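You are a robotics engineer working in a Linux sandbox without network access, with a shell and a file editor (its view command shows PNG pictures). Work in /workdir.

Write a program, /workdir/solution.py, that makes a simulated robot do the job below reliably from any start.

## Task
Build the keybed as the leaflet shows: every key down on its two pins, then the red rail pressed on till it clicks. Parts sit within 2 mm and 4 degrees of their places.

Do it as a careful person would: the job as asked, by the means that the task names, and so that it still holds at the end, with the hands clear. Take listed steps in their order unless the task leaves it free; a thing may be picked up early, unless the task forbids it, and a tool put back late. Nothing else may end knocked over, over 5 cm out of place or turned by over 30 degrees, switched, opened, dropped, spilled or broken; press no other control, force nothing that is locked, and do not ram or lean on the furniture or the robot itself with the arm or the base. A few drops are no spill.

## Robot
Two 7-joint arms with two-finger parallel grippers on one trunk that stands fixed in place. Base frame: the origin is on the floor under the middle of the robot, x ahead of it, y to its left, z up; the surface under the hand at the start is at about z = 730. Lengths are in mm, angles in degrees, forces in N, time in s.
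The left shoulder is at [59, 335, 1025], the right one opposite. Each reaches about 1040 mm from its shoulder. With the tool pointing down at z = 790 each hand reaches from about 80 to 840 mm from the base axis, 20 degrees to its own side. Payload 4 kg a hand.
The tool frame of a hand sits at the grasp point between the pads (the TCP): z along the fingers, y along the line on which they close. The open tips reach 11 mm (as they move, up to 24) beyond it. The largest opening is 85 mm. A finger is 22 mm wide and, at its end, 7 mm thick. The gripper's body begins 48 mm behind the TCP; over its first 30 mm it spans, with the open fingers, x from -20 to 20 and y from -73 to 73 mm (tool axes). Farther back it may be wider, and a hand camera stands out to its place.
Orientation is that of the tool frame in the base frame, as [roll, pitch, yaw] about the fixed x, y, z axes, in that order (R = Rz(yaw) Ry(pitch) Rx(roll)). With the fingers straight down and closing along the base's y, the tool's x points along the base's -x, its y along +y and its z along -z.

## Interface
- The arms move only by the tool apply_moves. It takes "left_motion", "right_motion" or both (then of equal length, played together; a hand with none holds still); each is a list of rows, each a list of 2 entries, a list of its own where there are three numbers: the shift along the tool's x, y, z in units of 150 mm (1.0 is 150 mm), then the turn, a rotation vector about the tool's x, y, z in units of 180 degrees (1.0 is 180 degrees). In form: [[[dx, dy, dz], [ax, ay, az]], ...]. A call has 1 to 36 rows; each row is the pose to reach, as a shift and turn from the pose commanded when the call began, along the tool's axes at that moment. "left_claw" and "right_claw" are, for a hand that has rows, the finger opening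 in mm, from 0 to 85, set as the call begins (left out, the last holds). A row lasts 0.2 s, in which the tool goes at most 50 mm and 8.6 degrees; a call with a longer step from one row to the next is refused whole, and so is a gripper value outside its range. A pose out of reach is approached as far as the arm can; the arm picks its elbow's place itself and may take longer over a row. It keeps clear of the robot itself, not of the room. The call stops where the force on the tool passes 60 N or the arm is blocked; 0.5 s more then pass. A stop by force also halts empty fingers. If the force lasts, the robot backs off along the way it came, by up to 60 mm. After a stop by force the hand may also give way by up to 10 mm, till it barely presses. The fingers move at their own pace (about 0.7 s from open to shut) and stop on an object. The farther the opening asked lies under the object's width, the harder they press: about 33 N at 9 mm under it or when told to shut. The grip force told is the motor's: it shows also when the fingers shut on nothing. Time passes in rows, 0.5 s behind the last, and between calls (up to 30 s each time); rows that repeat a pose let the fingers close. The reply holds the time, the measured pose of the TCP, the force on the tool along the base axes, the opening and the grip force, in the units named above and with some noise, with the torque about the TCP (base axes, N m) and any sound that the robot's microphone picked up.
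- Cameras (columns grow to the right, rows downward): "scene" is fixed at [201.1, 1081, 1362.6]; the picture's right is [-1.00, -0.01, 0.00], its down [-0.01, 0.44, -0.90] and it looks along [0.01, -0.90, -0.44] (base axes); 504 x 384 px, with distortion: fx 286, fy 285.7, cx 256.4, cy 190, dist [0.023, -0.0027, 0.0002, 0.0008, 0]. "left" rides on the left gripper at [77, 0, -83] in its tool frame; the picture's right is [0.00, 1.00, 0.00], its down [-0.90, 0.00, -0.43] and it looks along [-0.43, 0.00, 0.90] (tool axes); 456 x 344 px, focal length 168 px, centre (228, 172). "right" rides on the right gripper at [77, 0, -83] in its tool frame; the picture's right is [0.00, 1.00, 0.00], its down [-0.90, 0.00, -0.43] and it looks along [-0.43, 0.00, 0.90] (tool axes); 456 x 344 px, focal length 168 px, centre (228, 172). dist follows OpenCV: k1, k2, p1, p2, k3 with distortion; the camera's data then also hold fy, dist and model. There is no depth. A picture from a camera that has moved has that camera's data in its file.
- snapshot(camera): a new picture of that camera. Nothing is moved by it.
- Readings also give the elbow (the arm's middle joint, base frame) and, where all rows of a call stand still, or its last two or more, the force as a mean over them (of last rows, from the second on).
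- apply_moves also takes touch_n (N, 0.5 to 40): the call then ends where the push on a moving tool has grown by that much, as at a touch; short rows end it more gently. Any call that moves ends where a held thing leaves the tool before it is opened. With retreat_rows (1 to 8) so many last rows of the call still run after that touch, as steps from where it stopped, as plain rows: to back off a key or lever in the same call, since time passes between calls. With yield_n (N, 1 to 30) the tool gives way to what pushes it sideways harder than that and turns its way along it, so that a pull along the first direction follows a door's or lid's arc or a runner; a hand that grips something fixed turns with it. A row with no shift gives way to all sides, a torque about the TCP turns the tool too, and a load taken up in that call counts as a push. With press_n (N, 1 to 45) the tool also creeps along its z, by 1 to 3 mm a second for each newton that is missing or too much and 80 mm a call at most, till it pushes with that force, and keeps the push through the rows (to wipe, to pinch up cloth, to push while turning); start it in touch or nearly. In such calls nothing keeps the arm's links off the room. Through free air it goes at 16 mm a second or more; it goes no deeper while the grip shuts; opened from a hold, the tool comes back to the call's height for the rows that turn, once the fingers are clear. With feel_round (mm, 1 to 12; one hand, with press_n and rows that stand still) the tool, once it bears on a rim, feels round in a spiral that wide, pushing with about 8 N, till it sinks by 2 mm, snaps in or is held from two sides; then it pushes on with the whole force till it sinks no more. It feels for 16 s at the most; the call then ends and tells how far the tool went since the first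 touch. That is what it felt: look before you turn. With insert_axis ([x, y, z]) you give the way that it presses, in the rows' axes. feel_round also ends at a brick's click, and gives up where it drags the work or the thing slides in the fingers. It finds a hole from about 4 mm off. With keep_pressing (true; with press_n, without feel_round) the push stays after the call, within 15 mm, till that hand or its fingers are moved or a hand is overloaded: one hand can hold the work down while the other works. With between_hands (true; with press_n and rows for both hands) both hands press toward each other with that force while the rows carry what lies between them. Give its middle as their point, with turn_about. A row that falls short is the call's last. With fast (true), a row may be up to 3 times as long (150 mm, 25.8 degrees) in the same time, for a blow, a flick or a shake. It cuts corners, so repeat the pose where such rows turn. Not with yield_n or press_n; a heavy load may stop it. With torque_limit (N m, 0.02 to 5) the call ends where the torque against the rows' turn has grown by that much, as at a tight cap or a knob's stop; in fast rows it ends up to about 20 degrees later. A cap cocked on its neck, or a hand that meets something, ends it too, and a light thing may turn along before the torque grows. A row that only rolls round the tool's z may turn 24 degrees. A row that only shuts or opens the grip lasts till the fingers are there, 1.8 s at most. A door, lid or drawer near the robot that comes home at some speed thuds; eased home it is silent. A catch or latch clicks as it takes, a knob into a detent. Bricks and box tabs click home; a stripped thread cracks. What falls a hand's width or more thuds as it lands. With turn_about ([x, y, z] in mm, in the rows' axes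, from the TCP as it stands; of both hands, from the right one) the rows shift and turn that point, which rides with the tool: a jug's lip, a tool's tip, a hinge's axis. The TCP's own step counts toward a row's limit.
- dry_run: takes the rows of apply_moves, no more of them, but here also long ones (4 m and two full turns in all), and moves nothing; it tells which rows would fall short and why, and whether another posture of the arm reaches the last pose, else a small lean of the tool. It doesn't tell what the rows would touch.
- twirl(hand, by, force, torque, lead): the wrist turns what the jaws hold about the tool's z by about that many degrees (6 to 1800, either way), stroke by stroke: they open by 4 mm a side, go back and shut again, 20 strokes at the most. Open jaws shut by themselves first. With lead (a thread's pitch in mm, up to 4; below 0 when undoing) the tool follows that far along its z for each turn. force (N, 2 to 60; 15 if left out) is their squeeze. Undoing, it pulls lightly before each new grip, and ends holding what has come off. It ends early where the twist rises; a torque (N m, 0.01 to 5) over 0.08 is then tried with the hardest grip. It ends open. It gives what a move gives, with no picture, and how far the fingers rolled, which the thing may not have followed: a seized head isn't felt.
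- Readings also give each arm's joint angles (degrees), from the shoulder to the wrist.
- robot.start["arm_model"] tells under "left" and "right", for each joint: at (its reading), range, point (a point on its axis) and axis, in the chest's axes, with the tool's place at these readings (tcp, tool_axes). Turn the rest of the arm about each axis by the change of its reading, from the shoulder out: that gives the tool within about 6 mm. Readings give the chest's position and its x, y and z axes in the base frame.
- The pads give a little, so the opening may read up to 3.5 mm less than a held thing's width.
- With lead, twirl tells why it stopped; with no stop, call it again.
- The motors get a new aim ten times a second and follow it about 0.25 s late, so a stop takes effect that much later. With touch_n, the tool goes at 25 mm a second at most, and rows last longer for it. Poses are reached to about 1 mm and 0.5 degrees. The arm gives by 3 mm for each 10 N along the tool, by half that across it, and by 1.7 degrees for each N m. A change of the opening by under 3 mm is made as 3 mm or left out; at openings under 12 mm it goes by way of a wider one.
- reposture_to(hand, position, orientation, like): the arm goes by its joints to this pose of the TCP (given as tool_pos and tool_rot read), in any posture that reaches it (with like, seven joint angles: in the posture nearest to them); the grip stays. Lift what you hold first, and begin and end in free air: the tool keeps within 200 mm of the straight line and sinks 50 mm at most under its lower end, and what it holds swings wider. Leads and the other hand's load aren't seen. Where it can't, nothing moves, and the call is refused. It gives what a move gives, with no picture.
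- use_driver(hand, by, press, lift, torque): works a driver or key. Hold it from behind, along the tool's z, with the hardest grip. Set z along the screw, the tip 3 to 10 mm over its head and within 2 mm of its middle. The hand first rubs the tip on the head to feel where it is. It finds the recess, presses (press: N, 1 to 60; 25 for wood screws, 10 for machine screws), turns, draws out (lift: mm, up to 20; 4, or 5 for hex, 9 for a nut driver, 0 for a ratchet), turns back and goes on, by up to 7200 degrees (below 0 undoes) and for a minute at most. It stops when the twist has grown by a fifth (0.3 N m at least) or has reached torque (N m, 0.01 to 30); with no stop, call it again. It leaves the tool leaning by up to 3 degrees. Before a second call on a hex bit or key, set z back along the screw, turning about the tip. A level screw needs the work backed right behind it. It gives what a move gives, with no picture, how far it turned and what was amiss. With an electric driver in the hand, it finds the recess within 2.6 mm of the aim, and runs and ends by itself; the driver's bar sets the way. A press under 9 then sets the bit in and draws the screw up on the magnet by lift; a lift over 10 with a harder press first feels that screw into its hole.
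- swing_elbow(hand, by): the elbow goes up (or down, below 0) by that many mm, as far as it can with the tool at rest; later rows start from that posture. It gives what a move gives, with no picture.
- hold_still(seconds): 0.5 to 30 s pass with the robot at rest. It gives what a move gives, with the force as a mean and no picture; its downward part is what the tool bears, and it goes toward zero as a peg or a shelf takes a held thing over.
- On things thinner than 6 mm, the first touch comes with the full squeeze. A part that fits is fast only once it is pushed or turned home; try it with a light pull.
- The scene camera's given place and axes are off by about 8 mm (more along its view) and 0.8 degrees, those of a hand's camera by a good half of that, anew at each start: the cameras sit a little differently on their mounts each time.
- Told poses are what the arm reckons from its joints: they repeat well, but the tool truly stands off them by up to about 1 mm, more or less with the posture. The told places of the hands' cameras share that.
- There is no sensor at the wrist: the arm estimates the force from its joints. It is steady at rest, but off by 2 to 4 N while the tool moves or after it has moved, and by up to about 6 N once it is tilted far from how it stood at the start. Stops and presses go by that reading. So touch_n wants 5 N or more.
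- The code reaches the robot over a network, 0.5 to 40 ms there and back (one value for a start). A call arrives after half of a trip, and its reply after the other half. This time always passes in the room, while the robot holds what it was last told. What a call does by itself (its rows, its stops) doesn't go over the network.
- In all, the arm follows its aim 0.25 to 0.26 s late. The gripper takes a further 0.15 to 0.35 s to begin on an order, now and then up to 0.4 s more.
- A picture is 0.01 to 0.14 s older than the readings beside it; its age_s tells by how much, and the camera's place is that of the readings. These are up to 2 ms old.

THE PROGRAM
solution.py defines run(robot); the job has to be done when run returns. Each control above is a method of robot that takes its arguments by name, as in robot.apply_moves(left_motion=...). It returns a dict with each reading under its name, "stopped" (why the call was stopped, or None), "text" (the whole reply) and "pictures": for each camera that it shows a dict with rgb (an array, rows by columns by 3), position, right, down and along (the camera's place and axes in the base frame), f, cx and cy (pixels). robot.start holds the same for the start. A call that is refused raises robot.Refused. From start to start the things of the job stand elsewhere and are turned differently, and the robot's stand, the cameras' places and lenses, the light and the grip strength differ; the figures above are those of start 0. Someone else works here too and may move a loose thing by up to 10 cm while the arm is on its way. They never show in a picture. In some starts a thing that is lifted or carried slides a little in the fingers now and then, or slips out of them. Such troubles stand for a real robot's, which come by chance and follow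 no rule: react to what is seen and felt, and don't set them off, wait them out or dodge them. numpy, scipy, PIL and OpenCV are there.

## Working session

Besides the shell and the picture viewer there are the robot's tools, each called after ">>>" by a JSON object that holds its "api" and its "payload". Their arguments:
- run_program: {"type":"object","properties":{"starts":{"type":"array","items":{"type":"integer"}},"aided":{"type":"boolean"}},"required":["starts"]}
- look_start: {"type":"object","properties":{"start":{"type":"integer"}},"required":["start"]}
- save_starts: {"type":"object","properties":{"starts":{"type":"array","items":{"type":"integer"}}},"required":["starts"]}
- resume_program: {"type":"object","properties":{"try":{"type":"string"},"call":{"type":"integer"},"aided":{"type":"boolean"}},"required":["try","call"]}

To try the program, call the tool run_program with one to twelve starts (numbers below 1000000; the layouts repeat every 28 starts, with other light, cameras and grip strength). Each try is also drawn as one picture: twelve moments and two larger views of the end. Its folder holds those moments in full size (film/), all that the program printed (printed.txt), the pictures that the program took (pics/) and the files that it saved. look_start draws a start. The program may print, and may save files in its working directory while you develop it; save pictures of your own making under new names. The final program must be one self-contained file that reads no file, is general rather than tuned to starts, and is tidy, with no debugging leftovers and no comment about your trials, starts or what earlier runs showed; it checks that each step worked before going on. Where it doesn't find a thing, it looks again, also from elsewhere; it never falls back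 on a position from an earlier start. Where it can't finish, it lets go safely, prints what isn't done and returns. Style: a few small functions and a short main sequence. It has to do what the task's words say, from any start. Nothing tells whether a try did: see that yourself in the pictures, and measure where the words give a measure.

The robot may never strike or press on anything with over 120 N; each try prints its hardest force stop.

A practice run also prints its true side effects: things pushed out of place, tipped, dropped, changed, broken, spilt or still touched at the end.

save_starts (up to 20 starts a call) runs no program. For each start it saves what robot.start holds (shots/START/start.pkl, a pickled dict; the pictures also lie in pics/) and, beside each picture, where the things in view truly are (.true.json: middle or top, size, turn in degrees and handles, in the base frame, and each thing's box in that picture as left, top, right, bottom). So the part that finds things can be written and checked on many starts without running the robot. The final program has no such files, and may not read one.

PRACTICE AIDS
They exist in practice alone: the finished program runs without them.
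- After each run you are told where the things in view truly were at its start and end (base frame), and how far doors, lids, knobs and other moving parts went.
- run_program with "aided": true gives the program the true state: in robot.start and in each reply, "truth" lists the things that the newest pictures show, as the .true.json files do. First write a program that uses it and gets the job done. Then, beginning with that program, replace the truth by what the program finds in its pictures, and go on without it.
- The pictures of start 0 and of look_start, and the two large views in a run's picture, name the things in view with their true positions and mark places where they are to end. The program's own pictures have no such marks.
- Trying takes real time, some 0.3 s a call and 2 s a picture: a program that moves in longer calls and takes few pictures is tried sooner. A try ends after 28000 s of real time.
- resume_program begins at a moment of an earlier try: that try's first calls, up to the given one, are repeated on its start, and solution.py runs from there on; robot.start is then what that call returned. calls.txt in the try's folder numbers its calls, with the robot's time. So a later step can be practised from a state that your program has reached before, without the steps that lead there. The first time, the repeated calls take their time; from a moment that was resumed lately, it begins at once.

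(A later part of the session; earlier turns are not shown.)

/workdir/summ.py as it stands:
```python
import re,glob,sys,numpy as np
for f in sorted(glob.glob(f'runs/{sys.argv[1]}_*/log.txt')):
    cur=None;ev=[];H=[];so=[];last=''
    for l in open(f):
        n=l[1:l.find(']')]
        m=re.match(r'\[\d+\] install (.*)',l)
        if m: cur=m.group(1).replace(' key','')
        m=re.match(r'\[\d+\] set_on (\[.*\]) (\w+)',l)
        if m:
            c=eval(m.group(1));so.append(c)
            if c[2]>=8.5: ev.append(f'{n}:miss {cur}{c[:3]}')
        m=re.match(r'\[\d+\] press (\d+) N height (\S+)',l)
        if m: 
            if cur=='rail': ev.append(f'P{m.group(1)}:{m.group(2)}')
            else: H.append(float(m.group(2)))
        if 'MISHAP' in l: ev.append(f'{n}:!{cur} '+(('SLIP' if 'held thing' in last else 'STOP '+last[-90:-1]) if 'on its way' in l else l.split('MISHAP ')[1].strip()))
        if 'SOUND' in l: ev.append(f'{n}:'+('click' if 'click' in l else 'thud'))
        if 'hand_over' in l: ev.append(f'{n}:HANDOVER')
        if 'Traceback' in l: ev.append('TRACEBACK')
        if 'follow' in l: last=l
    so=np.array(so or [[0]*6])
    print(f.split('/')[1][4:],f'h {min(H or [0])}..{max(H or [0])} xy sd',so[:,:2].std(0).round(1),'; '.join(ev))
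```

>>> {"api": "run_program", "payload": {"starts": [108,61,57,58,62,63,64,69]}}

```text
start 108: the program ran to its end; ended at 1231 s after 584 calls; force stops 0; side effects: none; picture: runs/018_start108/film.png
truly, at the start (base frame, mm): keybed frame middle [733.0, 36.0, 747.0], turned -97.0 degrees; low c piano key middle [466.0, -282.0, 738.0], turned 138.0 degrees; black piano key middle [703.0, 285.0, 744.0], turned -86.0 degrees; d piano key middle [484.0, 177.0, 738.0], turned -88.0 degrees; black piano key middle [771.0, -284.0, 744.0], turned -81.0 degrees; e piano key middle [500.0, -119.0, 738.0], turned -89.0 degrees; f piano key middle [558.0, 29.0, 738.0], turned -70.0 degrees; black piano key middle [774.0, -146.0, 744.0], turned -106.0 degrees; g piano key middle [535.0, -173.0, 738.0], turned -88.0 degrees; black piano key middle [547.0, 266.0, 744.0], turned 97.0 degrees; a piano key middle [463.0, 327.0, 738.0], turned -178.0 degrees; black piano key middle [667.0, 220.0, 744.0], turned 142.0 degrees; b piano key middle [483.0, -45.0, 738.0], turned -94.0 degrees; high c piano key middle [549.0, 106.0, 738.0], turned -86.0 degrees; key rail middle [739.0, -204.0, 739.0], turned -5.0 degrees; claw arm middle [505.0, 451.0, 759.0], turned -75.0 degrees
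truly, at the end (base frame, mm): keybed frame middle [709.0, 83.0, 747.0], turned -87.0 degrees; low c piano key middle [709.0, 165.0, 751.0], turned -88.0 degrees; black piano key middle [736.0, 88.0, 757.0], turned -87.0 degrees; d piano key middle [710.0, 142.0, 751.0], turned -87.0 degrees; black piano key middle [740.0, 35.0, 757.0], turned -87.0 degrees; e piano key middle [711.0, 119.0, 751.0], turned -88.0 degrees; f piano key middle [712.0, 95.0, 751.0], turned -88.0 degrees; black piano key middle [738.0, 61.0, 757.0], turned -87.0 degrees; g piano key middle [713.0, 72.0, 751.0], turned -87.0 degrees; black piano key middle [734.0, 158.0, 757.0], turned -87.0 degrees; a piano key middle [714.0, 48.0, 751.0], turned -87.0 degrees; black piano key middle [735.0, 129.0, 757.0], turned -88.0 degrees; b piano key middle [715.0, 25.0, 751.0], turned -87.0 degrees; high c piano key middle [716.0, 1.0, 751.0], turned -87.0 degrees; key rail middle [773.0, 86.0, 763.0], turned 93.0 degrees; brown mailer front wall middle [474.0, -515.0, 731.0], turned to 0.0 degrees (shut 90.0, open 0.0)
truly, parts that move: brown mailer front wall turns from 90 (shut) to 0 (open) degrees: 0 at the start, 0 to 0 on the way, 0 at the end; brown mailer left wall top turns from 90 (shut) to 0 (open) degrees: -0 at the start, -0 to -0 on the way, -0 at the end; brown mailer left inner wall turns from 90 (shut) to 0 (open) degrees: -0 at the start, -0 to -0 on the way, -0 at the end; brown mailer left lid wing turns from 90 (shut) to 0 (open) degrees: 0 at the start, 0 to 0 on the way, 0 at the end; brown mailer left back ear turns from 90 (shut) to 0 (open) degrees: 0 at the start, 0 to 0 on the way, 0 at the end; brown mailer tuck flap turns from 90 (shut) to 0 (open) degrees: -0 at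 the start, -0 to -0 on the way, -0 at the end; brown mailer left front ear turns from 90 (shut) to 0 (open) degrees: -0 at the start, -0 to -0 on the way, -0 at the end; brown mailer left outer wall turns from 90 (shut) to 0 (open) degrees: -0 at the start, -0 to -0 on the way, -0 at the end
Trying again: the frame is not where it was
Trying again: the left arm was stopped on its way
Trying again: the left arm was stopped on its way

start 61: the program ran to its end; ended at 794 s after 396 calls; force stops 0; side effects: none; picture: runs/018_start61/film.png
truly, at the start (base frame, mm): keybed frame middle [728.0, -181.0, 747.0], turned -89.0 degrees; low c piano key middle [509.0, -236.0, 738.0], turned -111.0 degrees; black piano key middle [501.0, 60.0, 744.0], turned 92.0 degrees; d piano key middle [484.0, 7.0, 738.0], turned 90.0 degrees; black piano key middle [516.0, -449.0, 744.0], turned -85.0 degrees; e piano key middle [500.0, -313.0, 738.0], turned -90.0 degrees; f piano key middle [555.0, -130.0, 738.0], turned -93.0 degrees; black piano key middle [660.0, 4.0, 744.0], turned 101.0 degrees; g piano key middle [503.0, -370.0, 738.0], turned -83.0 degrees; black piano key middle [578.0, 122.0, 744.0], turned 47.0 degrees; a piano key middle [763.0, 35.0, 738.0], turned 22.0 degrees; black piano key middle [678.0, 96.0, 744.0], turned 143.0 degrees; b piano key middle [549.0, -492.0, 738.0], turned 86.0 degrees; high c piano key middle [529.0, -64.0, 738.0], turned -97.0 degrees; key rail middle [743.0, -482.0, 739.0], turned -40.0 degrees; brown mailer left inner wall middle [545.0, -551.0, 731.0], turned to -0.0 degrees (shut 90.0, open 0.0)
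truly, at the end (base frame, mm): keybed frame middle [692.0, -183.0, 747.0], turned -92.0 degrees; low c piano key middle [698.0, -102.0, 751.0], turned -92.0 degrees; black piano key middle [722.0, -111.0, 757.0], turned -92.0 degrees; d piano key middle [698.0, -125.0, 751.0], turned -92.0 degrees; black piano key middle [721.0, -139.0, 757.0], turned -92.0 degrees; e piano key middle [697.0, -148.0, 751.0], turned -92.0 degrees; f piano key middle [696.0, -171.0, 751.0], turned -92.0 degrees; black piano key middle [719.0, -207.0, 757.0], turned -92.0 degrees; g piano key middle [695.0, -195.0, 751.0], turned -91.0 degrees; black piano key middle [720.0, -181.0, 757.0], turned -92.0 degrees; a piano key middle [695.0, -218.0, 751.0], turned -92.0 degrees; black piano key middle [719.0, -235.0, 757.0], turned -92.0 degrees; b piano key middle [694.0, -243.0, 751.0], turned -92.0 degrees; high c piano key middle [693.0, -266.0, 751.0], turned -92.0 degrees; key rail middle [756.0, -185.0, 763.0], turned 88.0 degrees; model hip block middle [515.0, 390.0, 742.0], turned -78.0 degrees
truly, parts that move: brown mailer left inner wall turns from 90 (shut) to 0 (open) degrees: -0 at the start, -0 to -0 on the way, -0 at the end; brown mailer left lid wing turns from 90 (shut) to 0 (open) degrees: 0 at the start, 0 to 0 on the way, 0 at the end

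start 57: the program ran to its end; ended at 968 s after 482 calls; force stops 0; side effects: none; picture: runs/018_start57/film.png
truly, at the start (base frame, mm): keybed frame middle [639.0, -180.0, 747.0], turned -90.0 degrees; low c piano key middle [358.0, 6.0, 738.0], turned 174.0 degrees; black piano key middle [448.0, 153.0, 744.0], turned 75.0 degrees; d piano key middle [459.0, -50.0, 738.0], turned -89.0 degrees; black piano key middle [537.0, -503.0, 744.0], turned 83.0 degrees; e piano key middle [459.0, -310.0, 738.0], turned -87.0 degrees; f piano key middle [703.0, -8.0, 738.0], turned 89.0 degrees; black piano key middle [646.0, 130.0, 744.0], turned 61.0 degrees; g piano key middle [459.0, -362.0, 738.0], turned -93.0 degrees; black piano key middle [355.0, -229.0, 744.0], turned -178.0 degrees; a piano key middle [459.0, 2.0, 738.0], turned -92.0 degrees; black piano key middle [734.0, 56.0, 744.0], turned -52.0 degrees; b piano key middle [459.0, -258.0, 738.0], turned -93.0 degrees; high c piano key middle [441.0, -175.0, 738.0], turned -113.0 degrees; key rail middle [643.0, -445.0, 739.0], turned -84.0 degrees; bent model leg middle [566.0, 235.0, 769.0], turned -70.0 degrees
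truly, at the end (base frame, mm): keybed frame middle [639.0, -180.0, 747.0], turned -90.0 degrees; black piano key middle [667.0, -203.0, 757.0], turned -90.0 degrees; f piano key middle [643.0, -168.0, 751.0], turned -90.0 degrees; g piano key middle [642.0, -191.0, 751.0], turned -90.0 degrees; a piano key middle [642.0, -215.0, 751.0], turned -90.0 degrees; b piano key middle [642.0, -238.0, 751.0], turned -90.0 degrees; high c piano key middle [643.0, -262.0, 751.0], turned -90.0 degrees; key rail middle [703.0, -179.0, 763.0], turned -90.0 degrees; model hip block middle [465.0, 390.0, 742.0], turned -78.0 degrees; brown mailer left front ear middle [425.0, -624.0, 731.0], turned to -0.0 degrees (shut 90.0, open 0.0); brown mailer left inner wall middle [495.0, -550.0, 731.0], turned to -0.0 degrees (shut 90.0, open 0.0); brown mailer left wall top middle [495.0, -580.0, 731.0], turned to -0.0 degrees (shut 90.0, open 0.0); brown mailer left outer wall middle [495.0, -611.0, 731.0], turned to -0.0 degrees (shut 90.0, open 0.0); claw arm middle [455.0, 251.0, 759.0], turned -75.0 degrees; brown mailer front wall middle [424.0, -715.0, 731.0], turned to 0.0 degrees (shut 90.0, open 0.0); brown mailer left back ear middle [565.0, -624.0, 731.0], turned to 0.0 degrees (shut 90.0, open 0.0)
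truly, parts that move: brown mailer left inner wall turns from 90 (shut) to 0 (open) degrees: -0 at the start, -0 to -0 on the way, -0 at the end; brown mailer left outer wall turns from 90 (shut) to 0 (open) degrees: -0 at the start, -0 to -0 on the way, -0 at the end; brown mailer left lid wing turns from 90 (shut) to 0 (open) degrees: 0 at the start, 0 to 0 on the way, 0 at the end; brown mailer left wall top turns from 90 (shut) to 0 (open) degrees: -0 at the start, -0 to -0 on the way, -0 at the end; brown mailer left back ear turns from 90 (shut) to 0 (open) degrees: 0 at the start, 0 to 0 on the way, 0 at the end; brown mailer left front ear turns from 90 (shut) to 0 (open) degrees: -0 at the start, -0 to -0 on the way, -0 at the end; brown mailer front wall turns from 90 (shut) to 0 (open) degrees: 0 at the start, 0 to 0 on the way, 0 at the end
Trying again: the black key does not go onto its pins
Trying again: the black key is not in the fingers

start 58: the program ran to its end; ended at 832 s after 412 calls; force stops 0; side effects: none; picture: runs/018_start58/film.png
truly, at the start (base frame, mm): keybed frame middle [661.0, -135.0, 747.0], turned -63.0 degrees; low c piano key middle [452.0, -117.0, 738.0], turned -72.0 degrees; black piano key middle [559.0, 202.0, 744.0], turned 74.0 degrees; d piano key middle [371.0, 55.0, 738.0], turned 178.0 degrees; black piano key middle [705.0, -451.0, 744.0], turned -128.0 degrees; e piano key middle [459.0, -260.0, 738.0], turned -87.0 degrees; f piano key middle [627.0, -308.0, 738.0], turned 97.0 degrees; black piano key middle [642.0, 136.0, 744.0], turned -178.0 degrees; g piano key middle [464.0, -306.0, 738.0], turned -93.0 degrees; black piano key middle [717.0, 93.0, 744.0], turned -57.0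 degrees; a piano key middle [419.0, -43.0, 738.0], turned -88.0 degrees; black piano key middle [561.0, 108.0, 744.0], turned 114.0 degrees; b piano key middle [439.0, -205.0, 738.0], turned -92.0 degrees; high c piano key middle [393.0, 209.0, 738.0], turned 4.0 degrees; key rail middle [521.0, -404.0, 739.0], turned 18.0 degrees; bent model leg middle [566.0, 285.0, 769.0], turned -70.0 degrees
truly, at the end (base frame, mm): keybed frame middle [661.0, -135.0, 747.0], turned -63.0 degrees; low c piano key middle [626.0, -61.0, 751.0], turned -63.0 degrees; black piano key middle [697.0, -143.0, 757.0], turned -63.0 degrees; d piano key middle [638.0, -81.0, 751.0], turned -63.0 degrees; black piano key middle [653.0, -58.0, 757.0], turned -63.0 degrees; e piano key middle [648.0, -102.0, 751.0], turned -63.0 degrees; f piano key middle [659.0, -123.0, 751.0], turned -64.0 degrees; black piano key middle [709.0, -168.0, 757.0], turned -63.0 degrees; g piano key middle [670.0, -144.0, 751.0], turned -63.0 degrees; black piano key middle [684.0, -120.0, 757.0], turned -63.0 degrees; a piano key middle [680.0, -165.0, 751.0], turned -63.0 degrees; black piano key middle [666.0, -83.0, 757.0], turned -63.0 degrees; high c piano key middle [701.0, -207.0, 751.0], turned -63.0 degrees; key rail middle [718.0, -106.0, 763.0], turned 117.0 degrees; model hip block middle [465.0, 440.0, 742.0], turned -78.0 degrees; brown mailer left front ear middle [425.0, -574.0, 731.0], turned to -0.0 degrees (shut 90.0, open 0.0)
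truly, parts that move: brown mailer left inner wall turns from 90 (shut) to 0 (open) degrees: -0 at the start, -0 to -0 on the way, -0 at the end; brown mailer left lid wing turns from 90 (shut) to 0 (open) degrees: 0 at the start, 0 to 0 on the way, 0 at the end; brown mailer left wall top turns from 90 (shut) to 0 (open) degrees: -0 at the start, -0 to -0 on the way, -0 at the end; brown mailer left outer wall turns from 90 (shut) to 0 (open) degrees: -0 at the start, -0 to -0 on the way, -0 at the end; brown mailer left back ear turns from 90 (shut) to 0 (open) degrees: 0 at the start, 0 to 0 on the way, 0 at the end; brown mailer left front ear turns from 90 (shut) to 0 (open) degrees: -0 at the start, -0 to -0 on the way, -0 at the end
Trying again: the A key is not in the fingers

start 62: the program ran to its end; ended at 1674 s after 790 calls; force stops 0; side effects: walker leaflet was pushed out of place; picture: runs/018_start62/film.png
truly, at the start (base frame, mm): keybed frame middle [663.0, -162.0, 747.0], turned -85.0 degrees; low c piano key middle [486.0, -102.0, 738.0], turned -95.0 degrees; black piano key middle [440.0, 156.0, 744.0], turned 59.0 degrees; d piano key middle [447.0, 75.0, 738.0], turned -91.0 degrees; black piano key middle [480.0, -355.0, 744.0], turned 87.0 degrees; e piano key middle [469.0, -277.0, 738.0], turned -113.0 degrees; f piano key middle [467.0, -48.0, 738.0], turned -91.0 degrees; black piano key middle [695.0, 148.0, 744.0], turned 73.0 degrees; g piano key middle [627.0, -403.0, 738.0], turned -76.0 degrees; black piano key middle [736.0, 232.0, 744.0], turned 147.0 degrees; a piano key middle [525.0, 259.0, 738.0], turned 84.0 degrees; black piano key middle [637.0, 74.0, 744.0], turned -80.0 degrees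; b piano key middle [472.0, -199.0, 738.0], turned -84.0 degrees; high c piano key middle [460.0, -4.0, 738.0], turned -88.0 degrees; key rail middle [699.0, -336.0, 739.0], turned -4.0 degrees; bent model leg middle [566.0, 335.0, 769.0], turned -70.0 degrees
truly, at the end (base frame, mm): keybed frame middle [546.0, -300.0, 747.0], turned -4.0 degrees; low c piano key middle [464.0, -292.0, 751.0], turned -5.0 degrees; black piano key middle [475.0, -268.0, 757.0], turned -4.0 degrees; d piano key middle [488.0, -293.0, 751.0], turned -4.0 degrees; black piano key middle [504.0, -270.0, 757.0], turned -4.0 degrees; e piano key middle [512.0, -295.0, 751.0], turned -4.0 degrees; f piano key middle [535.0, -297.0, 751.0], turned -5.0 degrees; black piano key middle [599.0, -276.0, 757.0], turned -4.0 degrees; g piano key middle [558.0, -299.0, 751.0], turned -4.0 degrees; black piano key middle [572.0, -275.0, 757.0], turned -4.0 degrees; a piano key middle [582.0, -300.0, 751.0], turned -5.0 degrees; black piano key middle [545.0, -273.0, 757.0], turned -4.0 degrees; b piano key middle [605.0, -302.0, 751.0], turned -5.0 degrees; high c piano key middle [629.0, -303.0, 751.0], turned -5.0 degrees; key rail middle [551.0, -236.0, 763.0], turned -4.0 degrees; brown mailer left front ear middle [425.0, -524.0, 731.0], turned to -0.0 degrees (shut 90.0, open 0.0)
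truly, parts that move: brown mailer left front ear turns from 90 (shut) to 0 (open) degrees: -0 at the start, -0 to -0 on the way, -0 at the end; brown mailer left inner wall turns from 90 (shut) to 0 (open) degrees: -0 at the start, -0 to -0 on the way, -0 at the end; brown mailer left back ear turns from 90 (shut) to 0 (open) degrees: 0 at the start, 0 to 0 on the way, 0 at the end; brown mailer left lid wing turns from 90 (shut) to 0 (open) degrees: 0 at the start, 0 to 0 on the way, 0 at the end; brown mailer left outer wall turns from 90 (shut) to 0 (open) degrees: -0 at the start, -0 to -0 on the way, -0 at the end; brown mailer left wall top turns from 90 (shut) to 0 (open) degrees: -0 at the start, -0 to -0 on the way, -0 at the end; brown mailer front wall turns from 90 (shut) to 0 (open) degrees: 0 at the start, 0 to 0 on the way, 0 at the end; brown mailer tuck flap turns from 90 (shut) to 0 (open) degrees: -0 at the start, -0 to -0 on the way, -0 at the end
Trying again: the right arm was stopped on its way
Trying again: the rail is not down in its place
Trying again: the right arm was stopped on its way
Trying again: the right arm was stopped on its way
Trying again: the rail is not in the fingers
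Trying again: the left arm was stopped on its way

start 63: the program ran to its end; ended at 918 s after 443 calls; force stops 0; side effects: none; picture: runs/018_start63/film.png
truly, at the start (base frame, mm): keybed frame middle [687.0, -48.0, 747.0], turned -83.0 degrees; low c piano key middle [499.0, -58.0, 738.0], turned 88.0 degrees; black piano key middle [446.0, 278.0, 744.0], turned 23.0 degrees; d piano key middle [588.0, 125.0, 738.0], turned -101.0 degrees; black piano key middle [467.0, -306.0, 744.0], turned 113.0 degrees; e piano key middle [639.0, -292.0, 738.0], turned 107.0 degrees; f piano key middle [511.0, -156.0, 738.0], turned 90.0 degrees; black piano key middle [780.0, 145.0, 744.0], turned -160.0 degrees; g piano key middle [589.0, -214.0, 738.0], turned 77.0 degrees; black piano key middle [456.0, 164.0, 744.0], turned 97.0 degrees; a piano key middle [546.0, 249.0, 738.0], turned 168.0 degrees; black piano key middle [700.0, 238.0, 744.0], turned -98.0 degrees; b piano key middle [510.0, -114.0, 738.0], turned -91.0 degrees; high c piano key middle [742.0, 292.0, 738.0], turned 95.0 degrees; key rail middle [762.0, -349.0, 739.0], turned 103.0 degrees; brown mailer left inner wall middle [545.0, -401.0, 731.0], turned to -0.0 degrees (shut 90.0, open 0.0)
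truly, at the end (base frame, mm): keybed frame middle [687.0, -48.0, 747.0], turned -83.0 degrees; low c piano key middle [680.0, 33.0, 751.0], turned -83.0 degrees; black piano key middle [706.0, 27.0, 757.0], turned -83.0 degrees; d piano key middle [683.0, 10.0, 751.0], turned -83.0 degrees; black piano key middle [709.0, -1.0, 757.0], turned -83.0 degrees; e piano key middle [686.0, -13.0, 751.0], turned -83.0 degrees; f piano key middle [689.0, -36.0, 751.0], turned -83.0 degrees; black piano key middle [717.0, -68.0, 757.0], turned -83.0 degrees; g piano key middle [692.0, -60.0, 751.0], turned -83.0 degrees; black piano key middle [714.0, -42.0, 757.0], turned -83.0 degrees; a piano key middle [694.0, -83.0, 751.0], turned -83.0 degrees; black piano key middle [721.0, -95.0, 757.0], turned -83.0 degrees; b piano key middle [697.0, -106.0, 751.0], turned -83.0 degrees; high c piano key middle [700.0, -130.0, 751.0], turned -83.0 degrees; key rail middle [751.0, -41.0, 763.0], turned -83.0 degrees; brown mailer left front ear middle [475.0, -474.0, 731.0], turned to -0.0 degrees (shut 90.0, open 0.0)
truly, parts that move: brown mailer left inner wall turns from 90 (shut) to 0 (open) degrees: -0 at the start, -0 to -0 on the way, -0 at the end; brown mailer left front ear turns from 90 (shut) to 0 (open) degrees: -0 at the start, -0 to -0 on the way, -0 at the end; brown mailer left lid wing turns from 90 (shut) to 0 (open) degrees: 0 at the start, 0 to 0 on the way, 0 at the end; brown mailer left back ear turns from 90 (shut) to 0 (open) degrees: 0 at the start, 0 to 0 on the way, 0 at the end; brown mailer left wall top turns from 90 (shut) to 0 (open) degrees: -0 at the start, -0 to -0 on the way, -0 at the end; brown mailer left outer wall turns from 90 (shut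) to 0 (open) degrees: -0 at the start, -0 to -0 on the way, -0 at the end; brown mailer front wall turns from 90 (shut) to 0 (open) degrees: 0 at the start, 0 to 0 on the way, 0 at the end
Trying again: the A key is not where it was

start 64: the program ran to its end; ended at 946 s after 458 calls; force stops 0; side effects: none; picture: runs/018_start64/film.png
truly, at the start (base frame, mm): keybed frame middle [680.0, -84.0, 747.0], turned -90.0 degrees; low c piano key middle [472.0, 10.0, 738.0], turned -89.0 degrees; black piano key middle [520.0, 146.0, 744.0], turned -94.0 degrees; d piano key middle [512.0, 58.0, 738.0], turned -94.0 degrees; black piano key middle [654.0, -277.0, 744.0], turned 112.0 degrees; e piano key middle [437.0, -342.0, 738.0], turned 4.0 degrees; f piano key middle [501.0, -87.0, 738.0], turned -103.0 degrees; black piano key middle [514.0, 270.0, 744.0], turned 78.0 degrees; g piano key middle [496.0, -233.0, 738.0], turned 101.0 degrees; black piano key middle [620.0, 100.0, 744.0], turned 175.0 degrees; a piano key middle [515.0, 108.0, 738.0], turned -89.0 degrees; black piano key middle [607.0, 220.0, 744.0], turned -139.0 degrees; b piano key middle [483.0, -179.0, 738.0], turned -91.0 degrees; high c piano key middle [738.0, 205.0, 738.0], turned 138.0 degrees; key rail middle [727.0, -384.0, 739.0], turned -164.0 degrees; claw arm middle [505.0, 351.0, 759.0], turned -75.0 degrees
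truly, at the end (base frame, mm): keybed frame middle [680.0, -84.0, 747.0], turned -90.0 degrees; low c piano key middle [683.0, -2.0, 751.0], turned -90.0 degrees; black piano key middle [707.0, -11.0, 757.0], turned -90.0 degrees; d piano key middle [683.0, -26.0, 751.0], turned -90.0 degrees; e piano key middle [683.0, -49.0, 751.0], turned -89.0 degrees; f piano key middle [684.0, -72.0, 751.0], turned -90.0 degrees; black piano key middle [708.0, -81.0, 757.0], turned -89.0 degrees; g piano key middle [684.0, -96.0, 751.0], turned -90.0 degrees; black piano key middle [708.0, -107.0, 757.0], turned -90.0 degrees; a piano key middle [684.0, -119.0, 751.0], turned -90.0 degrees; black piano key middle [708.0, -134.0, 757.0], turned -90.0 degrees; b piano key middle [684.0, -143.0, 751.0], turned -90.0 degrees; high c piano key middle [684.0, -167.0, 751.0], turned -90.0 degrees; key rail middle [744.0, -83.0, 763.0], turned -90.0 degrees; brown mailer left front ear middle [475.0, -524.0, 731.0], turned to -0.0 degrees (shut 90.0, open 0.0); model hip block middle [515.0, 490.0, 742.0], turned -78.0 degrees
truly, parts that move: brown mailer left front ear turns from 90 (shut) to 0 (open) degrees: -0 at the start, -0 to -0 on the way, -0 at the end; brown mailer left inner wall turns from 90 (shut) to 0 (open) degrees: -0 at the start, -0 to -0 on the way, -0 at the end; brown mailer left lid wing turns from 90 (shut) to 0 (open) degrees: 0 at the start, 0 to 0 on the way, 0 at the end; brown mailer front wall turns from 90 (shut) to 0 (open) degrees: 0 at the start, 0 to 0 on the way, 0 at the end; brown mailer left back ear turns from 90 (shut) to 0 (open) degrees: 0 at the start, 0 to 0 on the way, 0 at the end; brown mailer left wall top turns from 90 (shut)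 to 0 (open) degrees: -0 at the start, -0 to -0 on the way, -0 at the end
Trying again: the D key is not where it was
Trying again: the left arm was stopped on its way

start 69: the program ran to its end; ended at 1054 s after 527 calls; force stops 0; side effects: none; picture: runs/018_start69/film.png
truly, at the start (base frame, mm): keybed frame middle [708.0, -88.0, 747.0], turned -94.0 degrees; low c piano key middle [520.0, -106.0, 738.0], turned -86.0 degrees; black piano key middle [487.0, 243.0, 744.0], turned -100.0 degrees; d piano key middle [559.0, 175.0, 738.0], turned -79.0 degrees; black piano key middle [693.0, -281.0, 744.0], turned 74.0 degrees; e piano key middle [542.0, -258.0, 738.0], turned -78.0 degrees; f piano key middle [524.0, -62.0, 738.0], turned -88.0 degrees; black piano key middle [748.0, 189.0, 744.0], turned 125.0 degrees; g piano key middle [444.0, -325.0, 738.0], turned 3.0 degrees; black piano key middle [755.0, 93.0, 744.0], turned -123.0 degrees; a piano key middle [456.0, 117.0, 738.0], turned -171.0 degrees; black piano key middle [596.0, 76.0, 744.0], turned 124.0 degrees; b piano key middle [509.0, -188.0, 738.0], turned -93.0 degrees; high c piano key middle [495.0, 5.0, 738.0], turned -101.0 degrees; key rail middle [626.0, -351.0, 739.0], turned 168.0 degrees; claw arm middle [505.0, 351.0, 759.0], turned -75.0 degrees
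truly, at the end (base frame, mm): keybed frame middle [709.0, -88.0, 747.0], turned -94.0 degrees; low c piano key middle [717.0, -6.0, 751.0], turned -94.0 degrees; black piano key middle [739.0, -45.0, 757.0], turned -94.0 degrees; d piano key middle [716.0, -29.0, 751.0], turned -94.0 degrees; black piano key middle [736.0, -87.0, 757.0], turned -94.0 degrees; e piano key middle [714.0, -52.0, 751.0], turned -93.0 degrees; f piano key middle [713.0, -76.0, 751.0], turned -94.0 degrees; black piano key middle [732.0, -140.0, 757.0], turned -94.0 degrees; g piano key middle [711.0, -100.0, 751.0], turned -94.0 degrees; black piano key middle [741.0, -17.0, 757.0], turned -94.0 degrees; a piano key middle [710.0, -124.0, 751.0], turned -94.0 degrees; black piano key middle [734.0, -113.0, 757.0], turned -94.0 degrees; b piano key middle [708.0, -146.0, 751.0], turned -93.0 degrees; high c piano key middle [706.0, -170.0, 751.0], turned -94.0 degrees; key rail middle [772.0, -92.0, 763.0], turned -94.0 degrees; brown mailer left front ear middle [475.0, -524.0, 732.0], turned to -0.0 degrees (shut 90.0, open 0.0)
truly, parts that move: brown mailer left front ear turns from 90 (shut) to 0 (open) degrees: -0 at the start, -0 to -0 on the way, -0 at the end; brown mailer left inner wall turns from 90 (shut) to 0 (open) degrees: -0 at the start, -0 to -0 on the way, -0 at the end; brown mailer left lid wing turns from 90 (shut) to 0 (open) degrees: 0 at the start, 0 to 0 on the way, 0 at the end; brown mailer front wall turns from 90 (shut) to 0 (open) degrees: 0 at the start, 0 to 0 on the way, 0 at the end; brown mailer left wall top turns from 90 (shut) to 0 (open) degrees: -0 at the start, -0 to -0 on the way, -0 at the end; brown mailer left outer wall turns from 90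 (shut) to 0 (open) degrees: -0 at the start, -0 to -0 on the way, -0 at the end; brown mailer left back ear turns from 90 (shut) to 0 (open) degrees: 0 at the start, 0 to 0 on the way, 0 at the end
Trying again: the right arm was stopped on its way
Trying again: the black key does not go onto its pins
```

```bash
cd /workdir && ls && wc -l src/*.py && python summ.py 018 2>&1 | tail -80
```

```text
a.txt
a0.txt
a1.txt
build.sh
cases
cases.py
cs.py
dbg.py
ed.py
final.py
fitframe.py
fitkeys.py
framefit.pkl
geo.py
harness.py
keyfit.pkl
lay.py
lib0.py
mont.py
old
ortho.py
pads.pkl
pics
rect.py
rect2.py
rh.sh
runs
shots
solution.py
src
start0
stats.py
summ.py
t1.py
t10.py
t11.py
t12.py
t13.py
t14.py
t15.py
t16.py
t17.py
t18.py
t19.py
t2.py
t20.py
t21.py
t22.py
t23.py
t24.py
t25.py
t26.py
t27.py
t28.py
t29.py
t3.py
t30.py
t31.py
t32.py
t33.py
t4.py
t5.py
t6.py
t7.py
t8.py
t9.py
up.py
v
   42 src/a_base.py
  144 src/b_shapes.py
  317 src/c_vision.py
   39 src/collect.py
  124 src/d_arm.py
  185 src/e_plan.py
  286 src/f_job.py
    1 src/stub.py
   53 src/y_drop.py
   44 src/y_drop1.py
  123 src/z_debug.py
 1358 total
start108 h -0.3..0.1 xy sd [0.2 0.3] 82:!None the frame is not where it was; 338:!black SLIP; 496:!rail SLIP; P33:3.6; P40:0.3; 577:thud; P40:0.1
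start57 h -0.1..0.3 xy sd [0.5 0.4] 285:miss black[-0.0, -0.3, 14.4]; 290:miss black[0.3, 0.4, 14.0]; 295:miss black[-1.2, 0.1, 14.0]; 300:miss black[1.8, 0.3, 14.2]; 305:miss black[0.2, -1.1, 14.2]; 310:miss black[0.5, 1.1, 14.1]; 311:!black the black key does not go onto its pins; 370:!black the black key is not in the fingers; 475:thud; P33:0.4
start58 h -0.3..-0.0 xy sd [0.4 0.3] 153:!A the A key is not in the fingers; 405:thud; P33:0.2
start61 h -0.4..-0.1 xy sd [0.3 0.2] 384:thud; P33:4.4; P40:-0.2
start62 h -0.4..-0.0 xy sd [0.3 0.4] 343:!rail SLIP; P33:4.8; P40:8.8; P40:1.1; P45:1.9; 425:!rail the rail is not down in its place; 478:!rail STOP  -0.7, 0.9] stop  F [7.2, 0.9, 20.6] open 26.9 [-8.9, 51.7, -37.3, 91.7, 4.6, 39.6, 82.4]; 480:!rail SLIP; 595:!rail the rail is not in the fingers; 654:!rail STOP 0.3, 1.6] stop  F [-10.4, -5.7, 2.4] open 27.2 [63.7, 55.8, 7.6, 67.7, 14.3, 45.9, -67.0]; 658:!rail STOP 8, -0.5] stop  F [0.2, -2.4, 0.6] open 39.2 [-45.4, 10.0, -18.2, 111.7, 2.5, 58.8, 117.9]; 783:thud; P33:-0.0
start63 h -0.6..-0.0 xy sd [0.4 0.3] 157:!A the A key is not where it was; 382:miss black[0.5, -1.0, 17.0]; 425:miss rail[0.3, -0.1, 9.6]; 436:thud; P33:-0.3
start64 h -0.6..-0.2 xy sd [0.3 0.3] 75:!D the D key is not where it was; 364:!black SLIP; 451:thud; P33:-0.1
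start69 h -0.5..-0.2 xy sd [1.2 0.4] 180:!B SLIP; 280:miss black[-1.2, -0.4, 8.8]; 285:miss black[0.5, -0.8, 16.4]; 290:miss black[-2.0, 0.4, 8.5]; 295:miss black[1.8, 0.0, 16.6]; 300:miss black[4.2, -1.2, 21.3]; 305:miss black[0.7, 0.4, 14.8]; 306:!black the black key does not go onto its pins; 370:miss black[-0.0, -0.6, 11.0]; 375:miss black[-1.2, -0.3, 8.6]; 520:thud; P33:-0.1
```

```bash
cd /workdir && cat src/f_job.py
```

```text
# ---------------------------------------------------------------- handling

def sight(bench, arm, part):
    """Sees anew where a lying part is."""
    if arm.load:
        arm.load[0].pose = arm.hand @ inv(arm.load[1])
    if part.on_table:
        view, expected = arm.look(), level(part.pose)
        seen = max((refine(Part(part.shape, expected), [view], [p for p in bench.parts if p is not part], moves)
                    for moves in ([IN_PLACE, NEARBY] if part is bench.frame or not part.support else [IN_PLACE])),
                   key=lambda seen: seen.support)
        if seen.support < (0.25 if part.shape.colour == "black" else 0.44) - 0.02 * bench.mishaps:
            raise Mishap(f"the {part.shape.name} is not where it was")
        part.pose, part.support = seen.pose, seen.support


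def take(bench, arm, part, grip):
    """Shuts the fingers on a lying part."""
    bench.use(arm).set_fingers(45)
    arm.travel(raised(part.pose @ grip, HOVER))
    sight(bench, arm, part)
    hand = part.pose @ grip
    arm.set_fingers(part.shape.width + (10 if crowding(bench, part, hand[None])[0] < 0.5 else 5))
    arm.move(raised(hand, 28))
    arm.trim(0.7)
    if arm.move(hand, step=4, touch_n=8) and (arm.hand - hand)[2, 3] > 4:
        arm.move(raised(hand, 28), step=8)
        raise Mishap(f"the fingers came down on something at the {part.shape.name}")
    arm.set_fingers(0)
    arm.load = part, pose(*np.where([1, 0, 1, 0, 1, 0], coords(inv(part.pose) @ arm.hand), coords(grip)))
    if arm.opening < 3 and not part.on_table:
        bench.phantoms.append(Part(part.shape, part.pose))
    check_load(arm)


def holds(arm):
    return -1.5 < arm.opening - arm.load[0].shape.width < 3


def check_load(arm):
    if not holds(arm):
        raise Mishap(f"the {arm.load[0].shape.name} is not in the fingers")


def carry(bench, arm, place):
    """Carries the held part gently, just over the height of the keybed."""
    part, grip = arm.load
    points = np.vstack([CORNERS, apply(inv(grip), part.shape.footprint)])
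    arm.travel(place @ grip, grip[2, 3] + 57, step=16, fence=functools.partial(fenced, bench, points))
    check_load(arm)


def let_go(arm, room):
    arm.set_fingers(arm.opening + room)
    arm.load = None
    arm.move(raised(pose(*arm.aim), 28), step=8)


def put_down(bench, arm, ghosts=()):
    """Lays the held part on a free place, from which it can be carried to its seat."""
    part, grip = arm.load
    places, prices = free_places(bench, part, list(ghosts))
    prices += price(effort(bench, arm, places, grip[None])[:, 0])
    best = prices.argsort()[:60]
    place = places[best[np.argmin(prices[best] + price(crowding(bench, part, places[best] @ grip)))]]
    carry(bench, arm, raised(place, 30))
    arm.move(raised(place @ grip, -1), step=3, touch_n=6)
    part.pose, part.support = place, 0
    let_go(arm, 10)


def hand_over(bench, giver):
    """Passes a toppled part to the other hand, which holds it a quarter turn nearer to upright."""
    (part, _), taker = giver.load, next(arm for arm in bench.arms if arm is not giver)
    shape = toppled(part.shape.upright, 90 * (part.shape.turn[2, 2] < -0.5))
    change = part.shape.turn @ inv(shape.turn)
    meeting = pose(480, 0, TABLE + 85, 90 + 90 * giver.sign * change[1, 2], roll=45 * change[1, 2])
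    carry(bench, giver, meeting)
    grip = shape.grips[np.argmin(9 * awkwardness(shape.grips) + taker.strain(meeting @ change @ shape.grips)
                                 - shape.grips[:, 0, 3] / 10)]
    taker.set_fingers(shape.width + 16)
    taker.travel(meeting @ change @ grip @ pose(z=60))
    check_load(giver)
    if taker.move(meeting @ change @ grip, step=5, touch_n=8):
        taker.move(meeting @ change @ grip @ pose(z=60))
        raise Mishap(f"the {shape.name} cannot be passed to the other hand")
    taker.set_fingers(0)
    giver.set_fingers(giver.opening + 14)
    part.shape, giver.load, taker.load = shape, None, (part, grip)
    giver.move(pose(*giver.aim) @ pose(z=60))
    check_load(taker)
    return bench.use(taker)


def touch(bench, arm, spot, turns=(0,)):
    """Sets shut fingertips lightly on a spot, best with the given arm; gives the arm that did."""
    hands = np.vstack([pose(yaw=yaw) @ grips([(0, 0)], 0) for yaw in turns])
    prices = np.array([price(effort(bench, other, spot[None], hands)[0]) * 2 + 0.3 * (other is not arm) for other in bench.arms])
    turn = 1 - (spot @ hands)[:, :2, 0] @ arm.hand[:2, 0]
    which, best = np.unravel_index((prices + awkwardness(hands) + 0.1 * turn).argmin(), prices.shape)
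    arm, hand = bench.use(bench.arms[which]), spot @ hands[best]
    arm.set_fingers(0)
    arm.travel(raised(hand, 20), height=85)
    arm.move(raised(hand, -7), step=1.5, touch_n=6)
    return arm


def back_off(arm, by):
    arm.move(pose(*arm.aim) @ pose(z=by))
    arm.trim(1)


def draw_out(bench, arm, part):
    """Slides a part away from what it lies against, with the fingertips on its top."""
    shift = way_out(bench, part)
    arm = touch(bench, arm, part.pose @ part.shape.spot)
    arm.move(shift @ pose(*arm.aim), step=3, press_n=6)
    back_off(arm, 35)
    part.pose, part.support = shift @ part.pose, 0


def leaves_room(grips):
    """Which grips on a toppled part leave room for the other hand."""
    return (grips[..., 0, 3] < 0) & (grips[..., 0, 2] < 0.1)


def lay_aside(bench, part, ghosts=()):
    """Moves a part to a free place; a toppled one is turned on the way."""
    places, prices = free_places(bench, part, list(ghosts))
    grips, fallen = part.shape.grips, part.shape is not part.shape.upright
    if not fallen:
        grips = np.vstack([grips @ pose(z=-FINGER) @ pose(roll=roll) @ pose(z=FINGER) for roll in (0, 7, -7, 14, -14)])
    _, arm, grip = best_carry(bench, part, places, grips, prices[:, None] + 3 * (fallen & ~leaves_room(grips)))
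    if crowding(bench, part, (part.pose @ grip)[None])[0] > (1 if bench.mishaps % 3 < 2 else 0.5):
        return draw_out(bench, arm, part)
    take(bench, arm, part, grip)
    put_down(bench, hand_over(bench, arm) if fallen and leaves_room(grip) else arm, ghosts)


def bring_frame_near(bench):
    """Slides the empty frame toward the robot, if some of its seats are out of reach."""
    for _ in range(5):
        swept, blocking = frame_shift(bench)
        if not swept:
            return
        for part in blocking:
            lay_aside(bench, part, swept)
        _, arm, grip = best_carry(bench, bench.frame, swept[-1].pose[None], FRAME.grips)
        take(bench, arm, bench.frame, grip)
        goal = pose(*(swept[-1].pose - bench.frame.pose)[:2, 3]) @ pose(*arm.aim)
        if not arm.move(goal, step=4, touch_n=25):
            arm.trim(1)
            arm.move(goal, step=2, touch_n=20)
        bench.frame.pose = level(arm.hand @ inv(grip))
        let_go(arm, 10)
        arm.set_fingers(45)
        back_off(arm, 20)
        sight(bench, arm, bench.frame)
    raise Mishap("the frame cannot be brought within reach")


def fetch(bench, shape, seat):
    """Takes up a part of this shape, in a grip that also serves at its seat; if there is none, it moves the part first."""
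    for bearable in (2, 2, 2, 13):
        parts, plans = [part for part in bench.loose if part.shape is shape], []
        if not parts:
            raise Mishap(f"the {shape.name} is not to be seen")
        for part in parts * (1 + (shape is RAIL)):
            part.pose = part.pose @ pose(yaw=180 * (shape is RAIL))
            plans.append((*best_carry(bench, part, (bench.frame.pose @ seat)[None], shape.grips), part, part.pose))
        cost, arm, grip, part, part.pose = min(plans, key=lambda plan: plan[0])
        if cost < bearable:
            take(bench, arm, part, grip)
            return arm
        lay_aside(bench, part)
    raise Mishap(f"the {shape.name} cannot be brought to its seat")


def set_on(bench, arm, seat):
    """Lowers the held part till both pins are well in it, and lets it go."""
    part, grip = arm.load
    carry(bench, arm, raised(bench.frame.pose @ seat, 35))
    for shift in ((0, 0), (0, 0), (-1.3, 0), (1.3, 0), (0, -0.9), (0, 0.9)):
        sight(bench, arm, bench.frame)
        hand = bench.frame.pose @ seat @ pose(*shift) @ grip
        for height in (26, 21):
            check_load(arm)
            if not arm.move(raised(hand, height), step=2, touch_n=8):
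                arm.trim(0.7)
        arm.move(raised(hand, part.shape.release), step=1.5, touch_n=6)
        check_load(arm)
        if (arm.hand - hand)[2, 3] < 8.5:
            part.pose, part.support = bench.frame.pose @ seat, 0
            let_go(arm, 5)
            return part
        arm.move(raised(hand, 35), step=5)
    raise Mishap(f"the {part.shape.name} does not go onto its pins")


def press(bench, arm, spot, force):
    """Presses on a spot with the shut fingertips; gives how high above the spot they stopped."""
    arm = touch(bench, arm, spot, range(0, 180, 15) if force > 20 else (0,))
    if force > 6 and fingertips(arm.hand) > spot[2, 3] - 4:
        arm.follow([arm.aim] * 12, press_n=force)
    height = fingertips(arm.hand) - spot[2, 3]
    back_off(arm, 25 + 1.2 * force)
    return height


def press_home(bench, arm, part):
    """Presses a key down on its pins, or the rail till it clicks, and checks that it is down."""
    rail, clicks = part.shape is RAIL, sum(other.clicks for other in bench.arms)
    for x, force in ((0, 33), (85, 40), (-85, 40), (0, 45)) if rail else ((0, 6), (0, 15)):
        height = press(bench, arm, part.pose @ part.shape.spot @ pose(x), force)
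        clicked = sum(other.clicks for other in bench.arms) > clicks
        if -3 < height < 1.5 and (clicked or not rail) or force == 45 and abs(height) < 0.8:
            return
    part.pose = raised(part.pose, height)
    raise Mishap(f"the {part.shape.name} is not down in its place")


def install(bench, shape, seat):
    arm = fetch(bench, shape, seat)
    part = set_on(bench, arm, seat)
    press_home(bench, arm, part)
    bench.loose.remove(part)
    bench.missing.remove(shape)
    bench.frame.shape = carrying(bench.frame.shape, shape, seat)


def clear_hands(bench):
    """Lays down what is held, notes where something was lost, and parks the arms."""
    for arm in sorted(bench.arms, key=lambda arm: arm.load is not None):
        if arm.load and arm.load[0] is not bench.frame:
            part, grip = arm.load
            part.pose, part.support = arm.hand @ inv(grip), 0
            if holds(arm):
                put_down(bench, arm)
        if arm.load:
            let_go(arm, 12)
        arm.park()


def look_over(bench):
    """Surveys the table, and sets the parts that have fallen upright on it, the topmost first."""
    for _ in range(6):
        clear_hands(bench)
        survey(bench)
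        fallen = [part for part in bench.loose if not part.ready]
        if fallen:
            lay_aside(bench, max(fallen, key=lambda part: (part.pose @ part.shape.middle)[2, 3]))
        elif not bench.unseen or bench.mishaps > 1:
            return
        else:
            raise Mishap(f"the {bench.unseen[0].name} is not to be seen")
    raise Mishap("not all parts lie upright")


def persist(bench, step, *details):
    """Does a step; after a mishap it looks over the table again and tries anew."""
    bench.phantoms.clear()
    for bench.mishaps in range(10):
        try:
            if bench.mishaps or not bench.frame:
                look_over(bench)
            return step(bench, *details)
        except (Mishap, bench.robot.Refused) as mishap:
            print("Trying again:", mishap)
    raise Mishap("too many mishaps")


def run(robot):
    bench = Bench(robot)
    for arm in bench.arms:
        arm.unwind()
    try:
        persist(bench, bring_frame_near)
        for shape, seat in LEAFLET:
            persist(bench, install, shape, seat)
    except Mishap:
        print("Not done:", ", ".join(shape.name for shape in bench.missing))
    for _ in range(3):
        with contextlib.suppress(Mishap):
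            clear_hands(bench)
```

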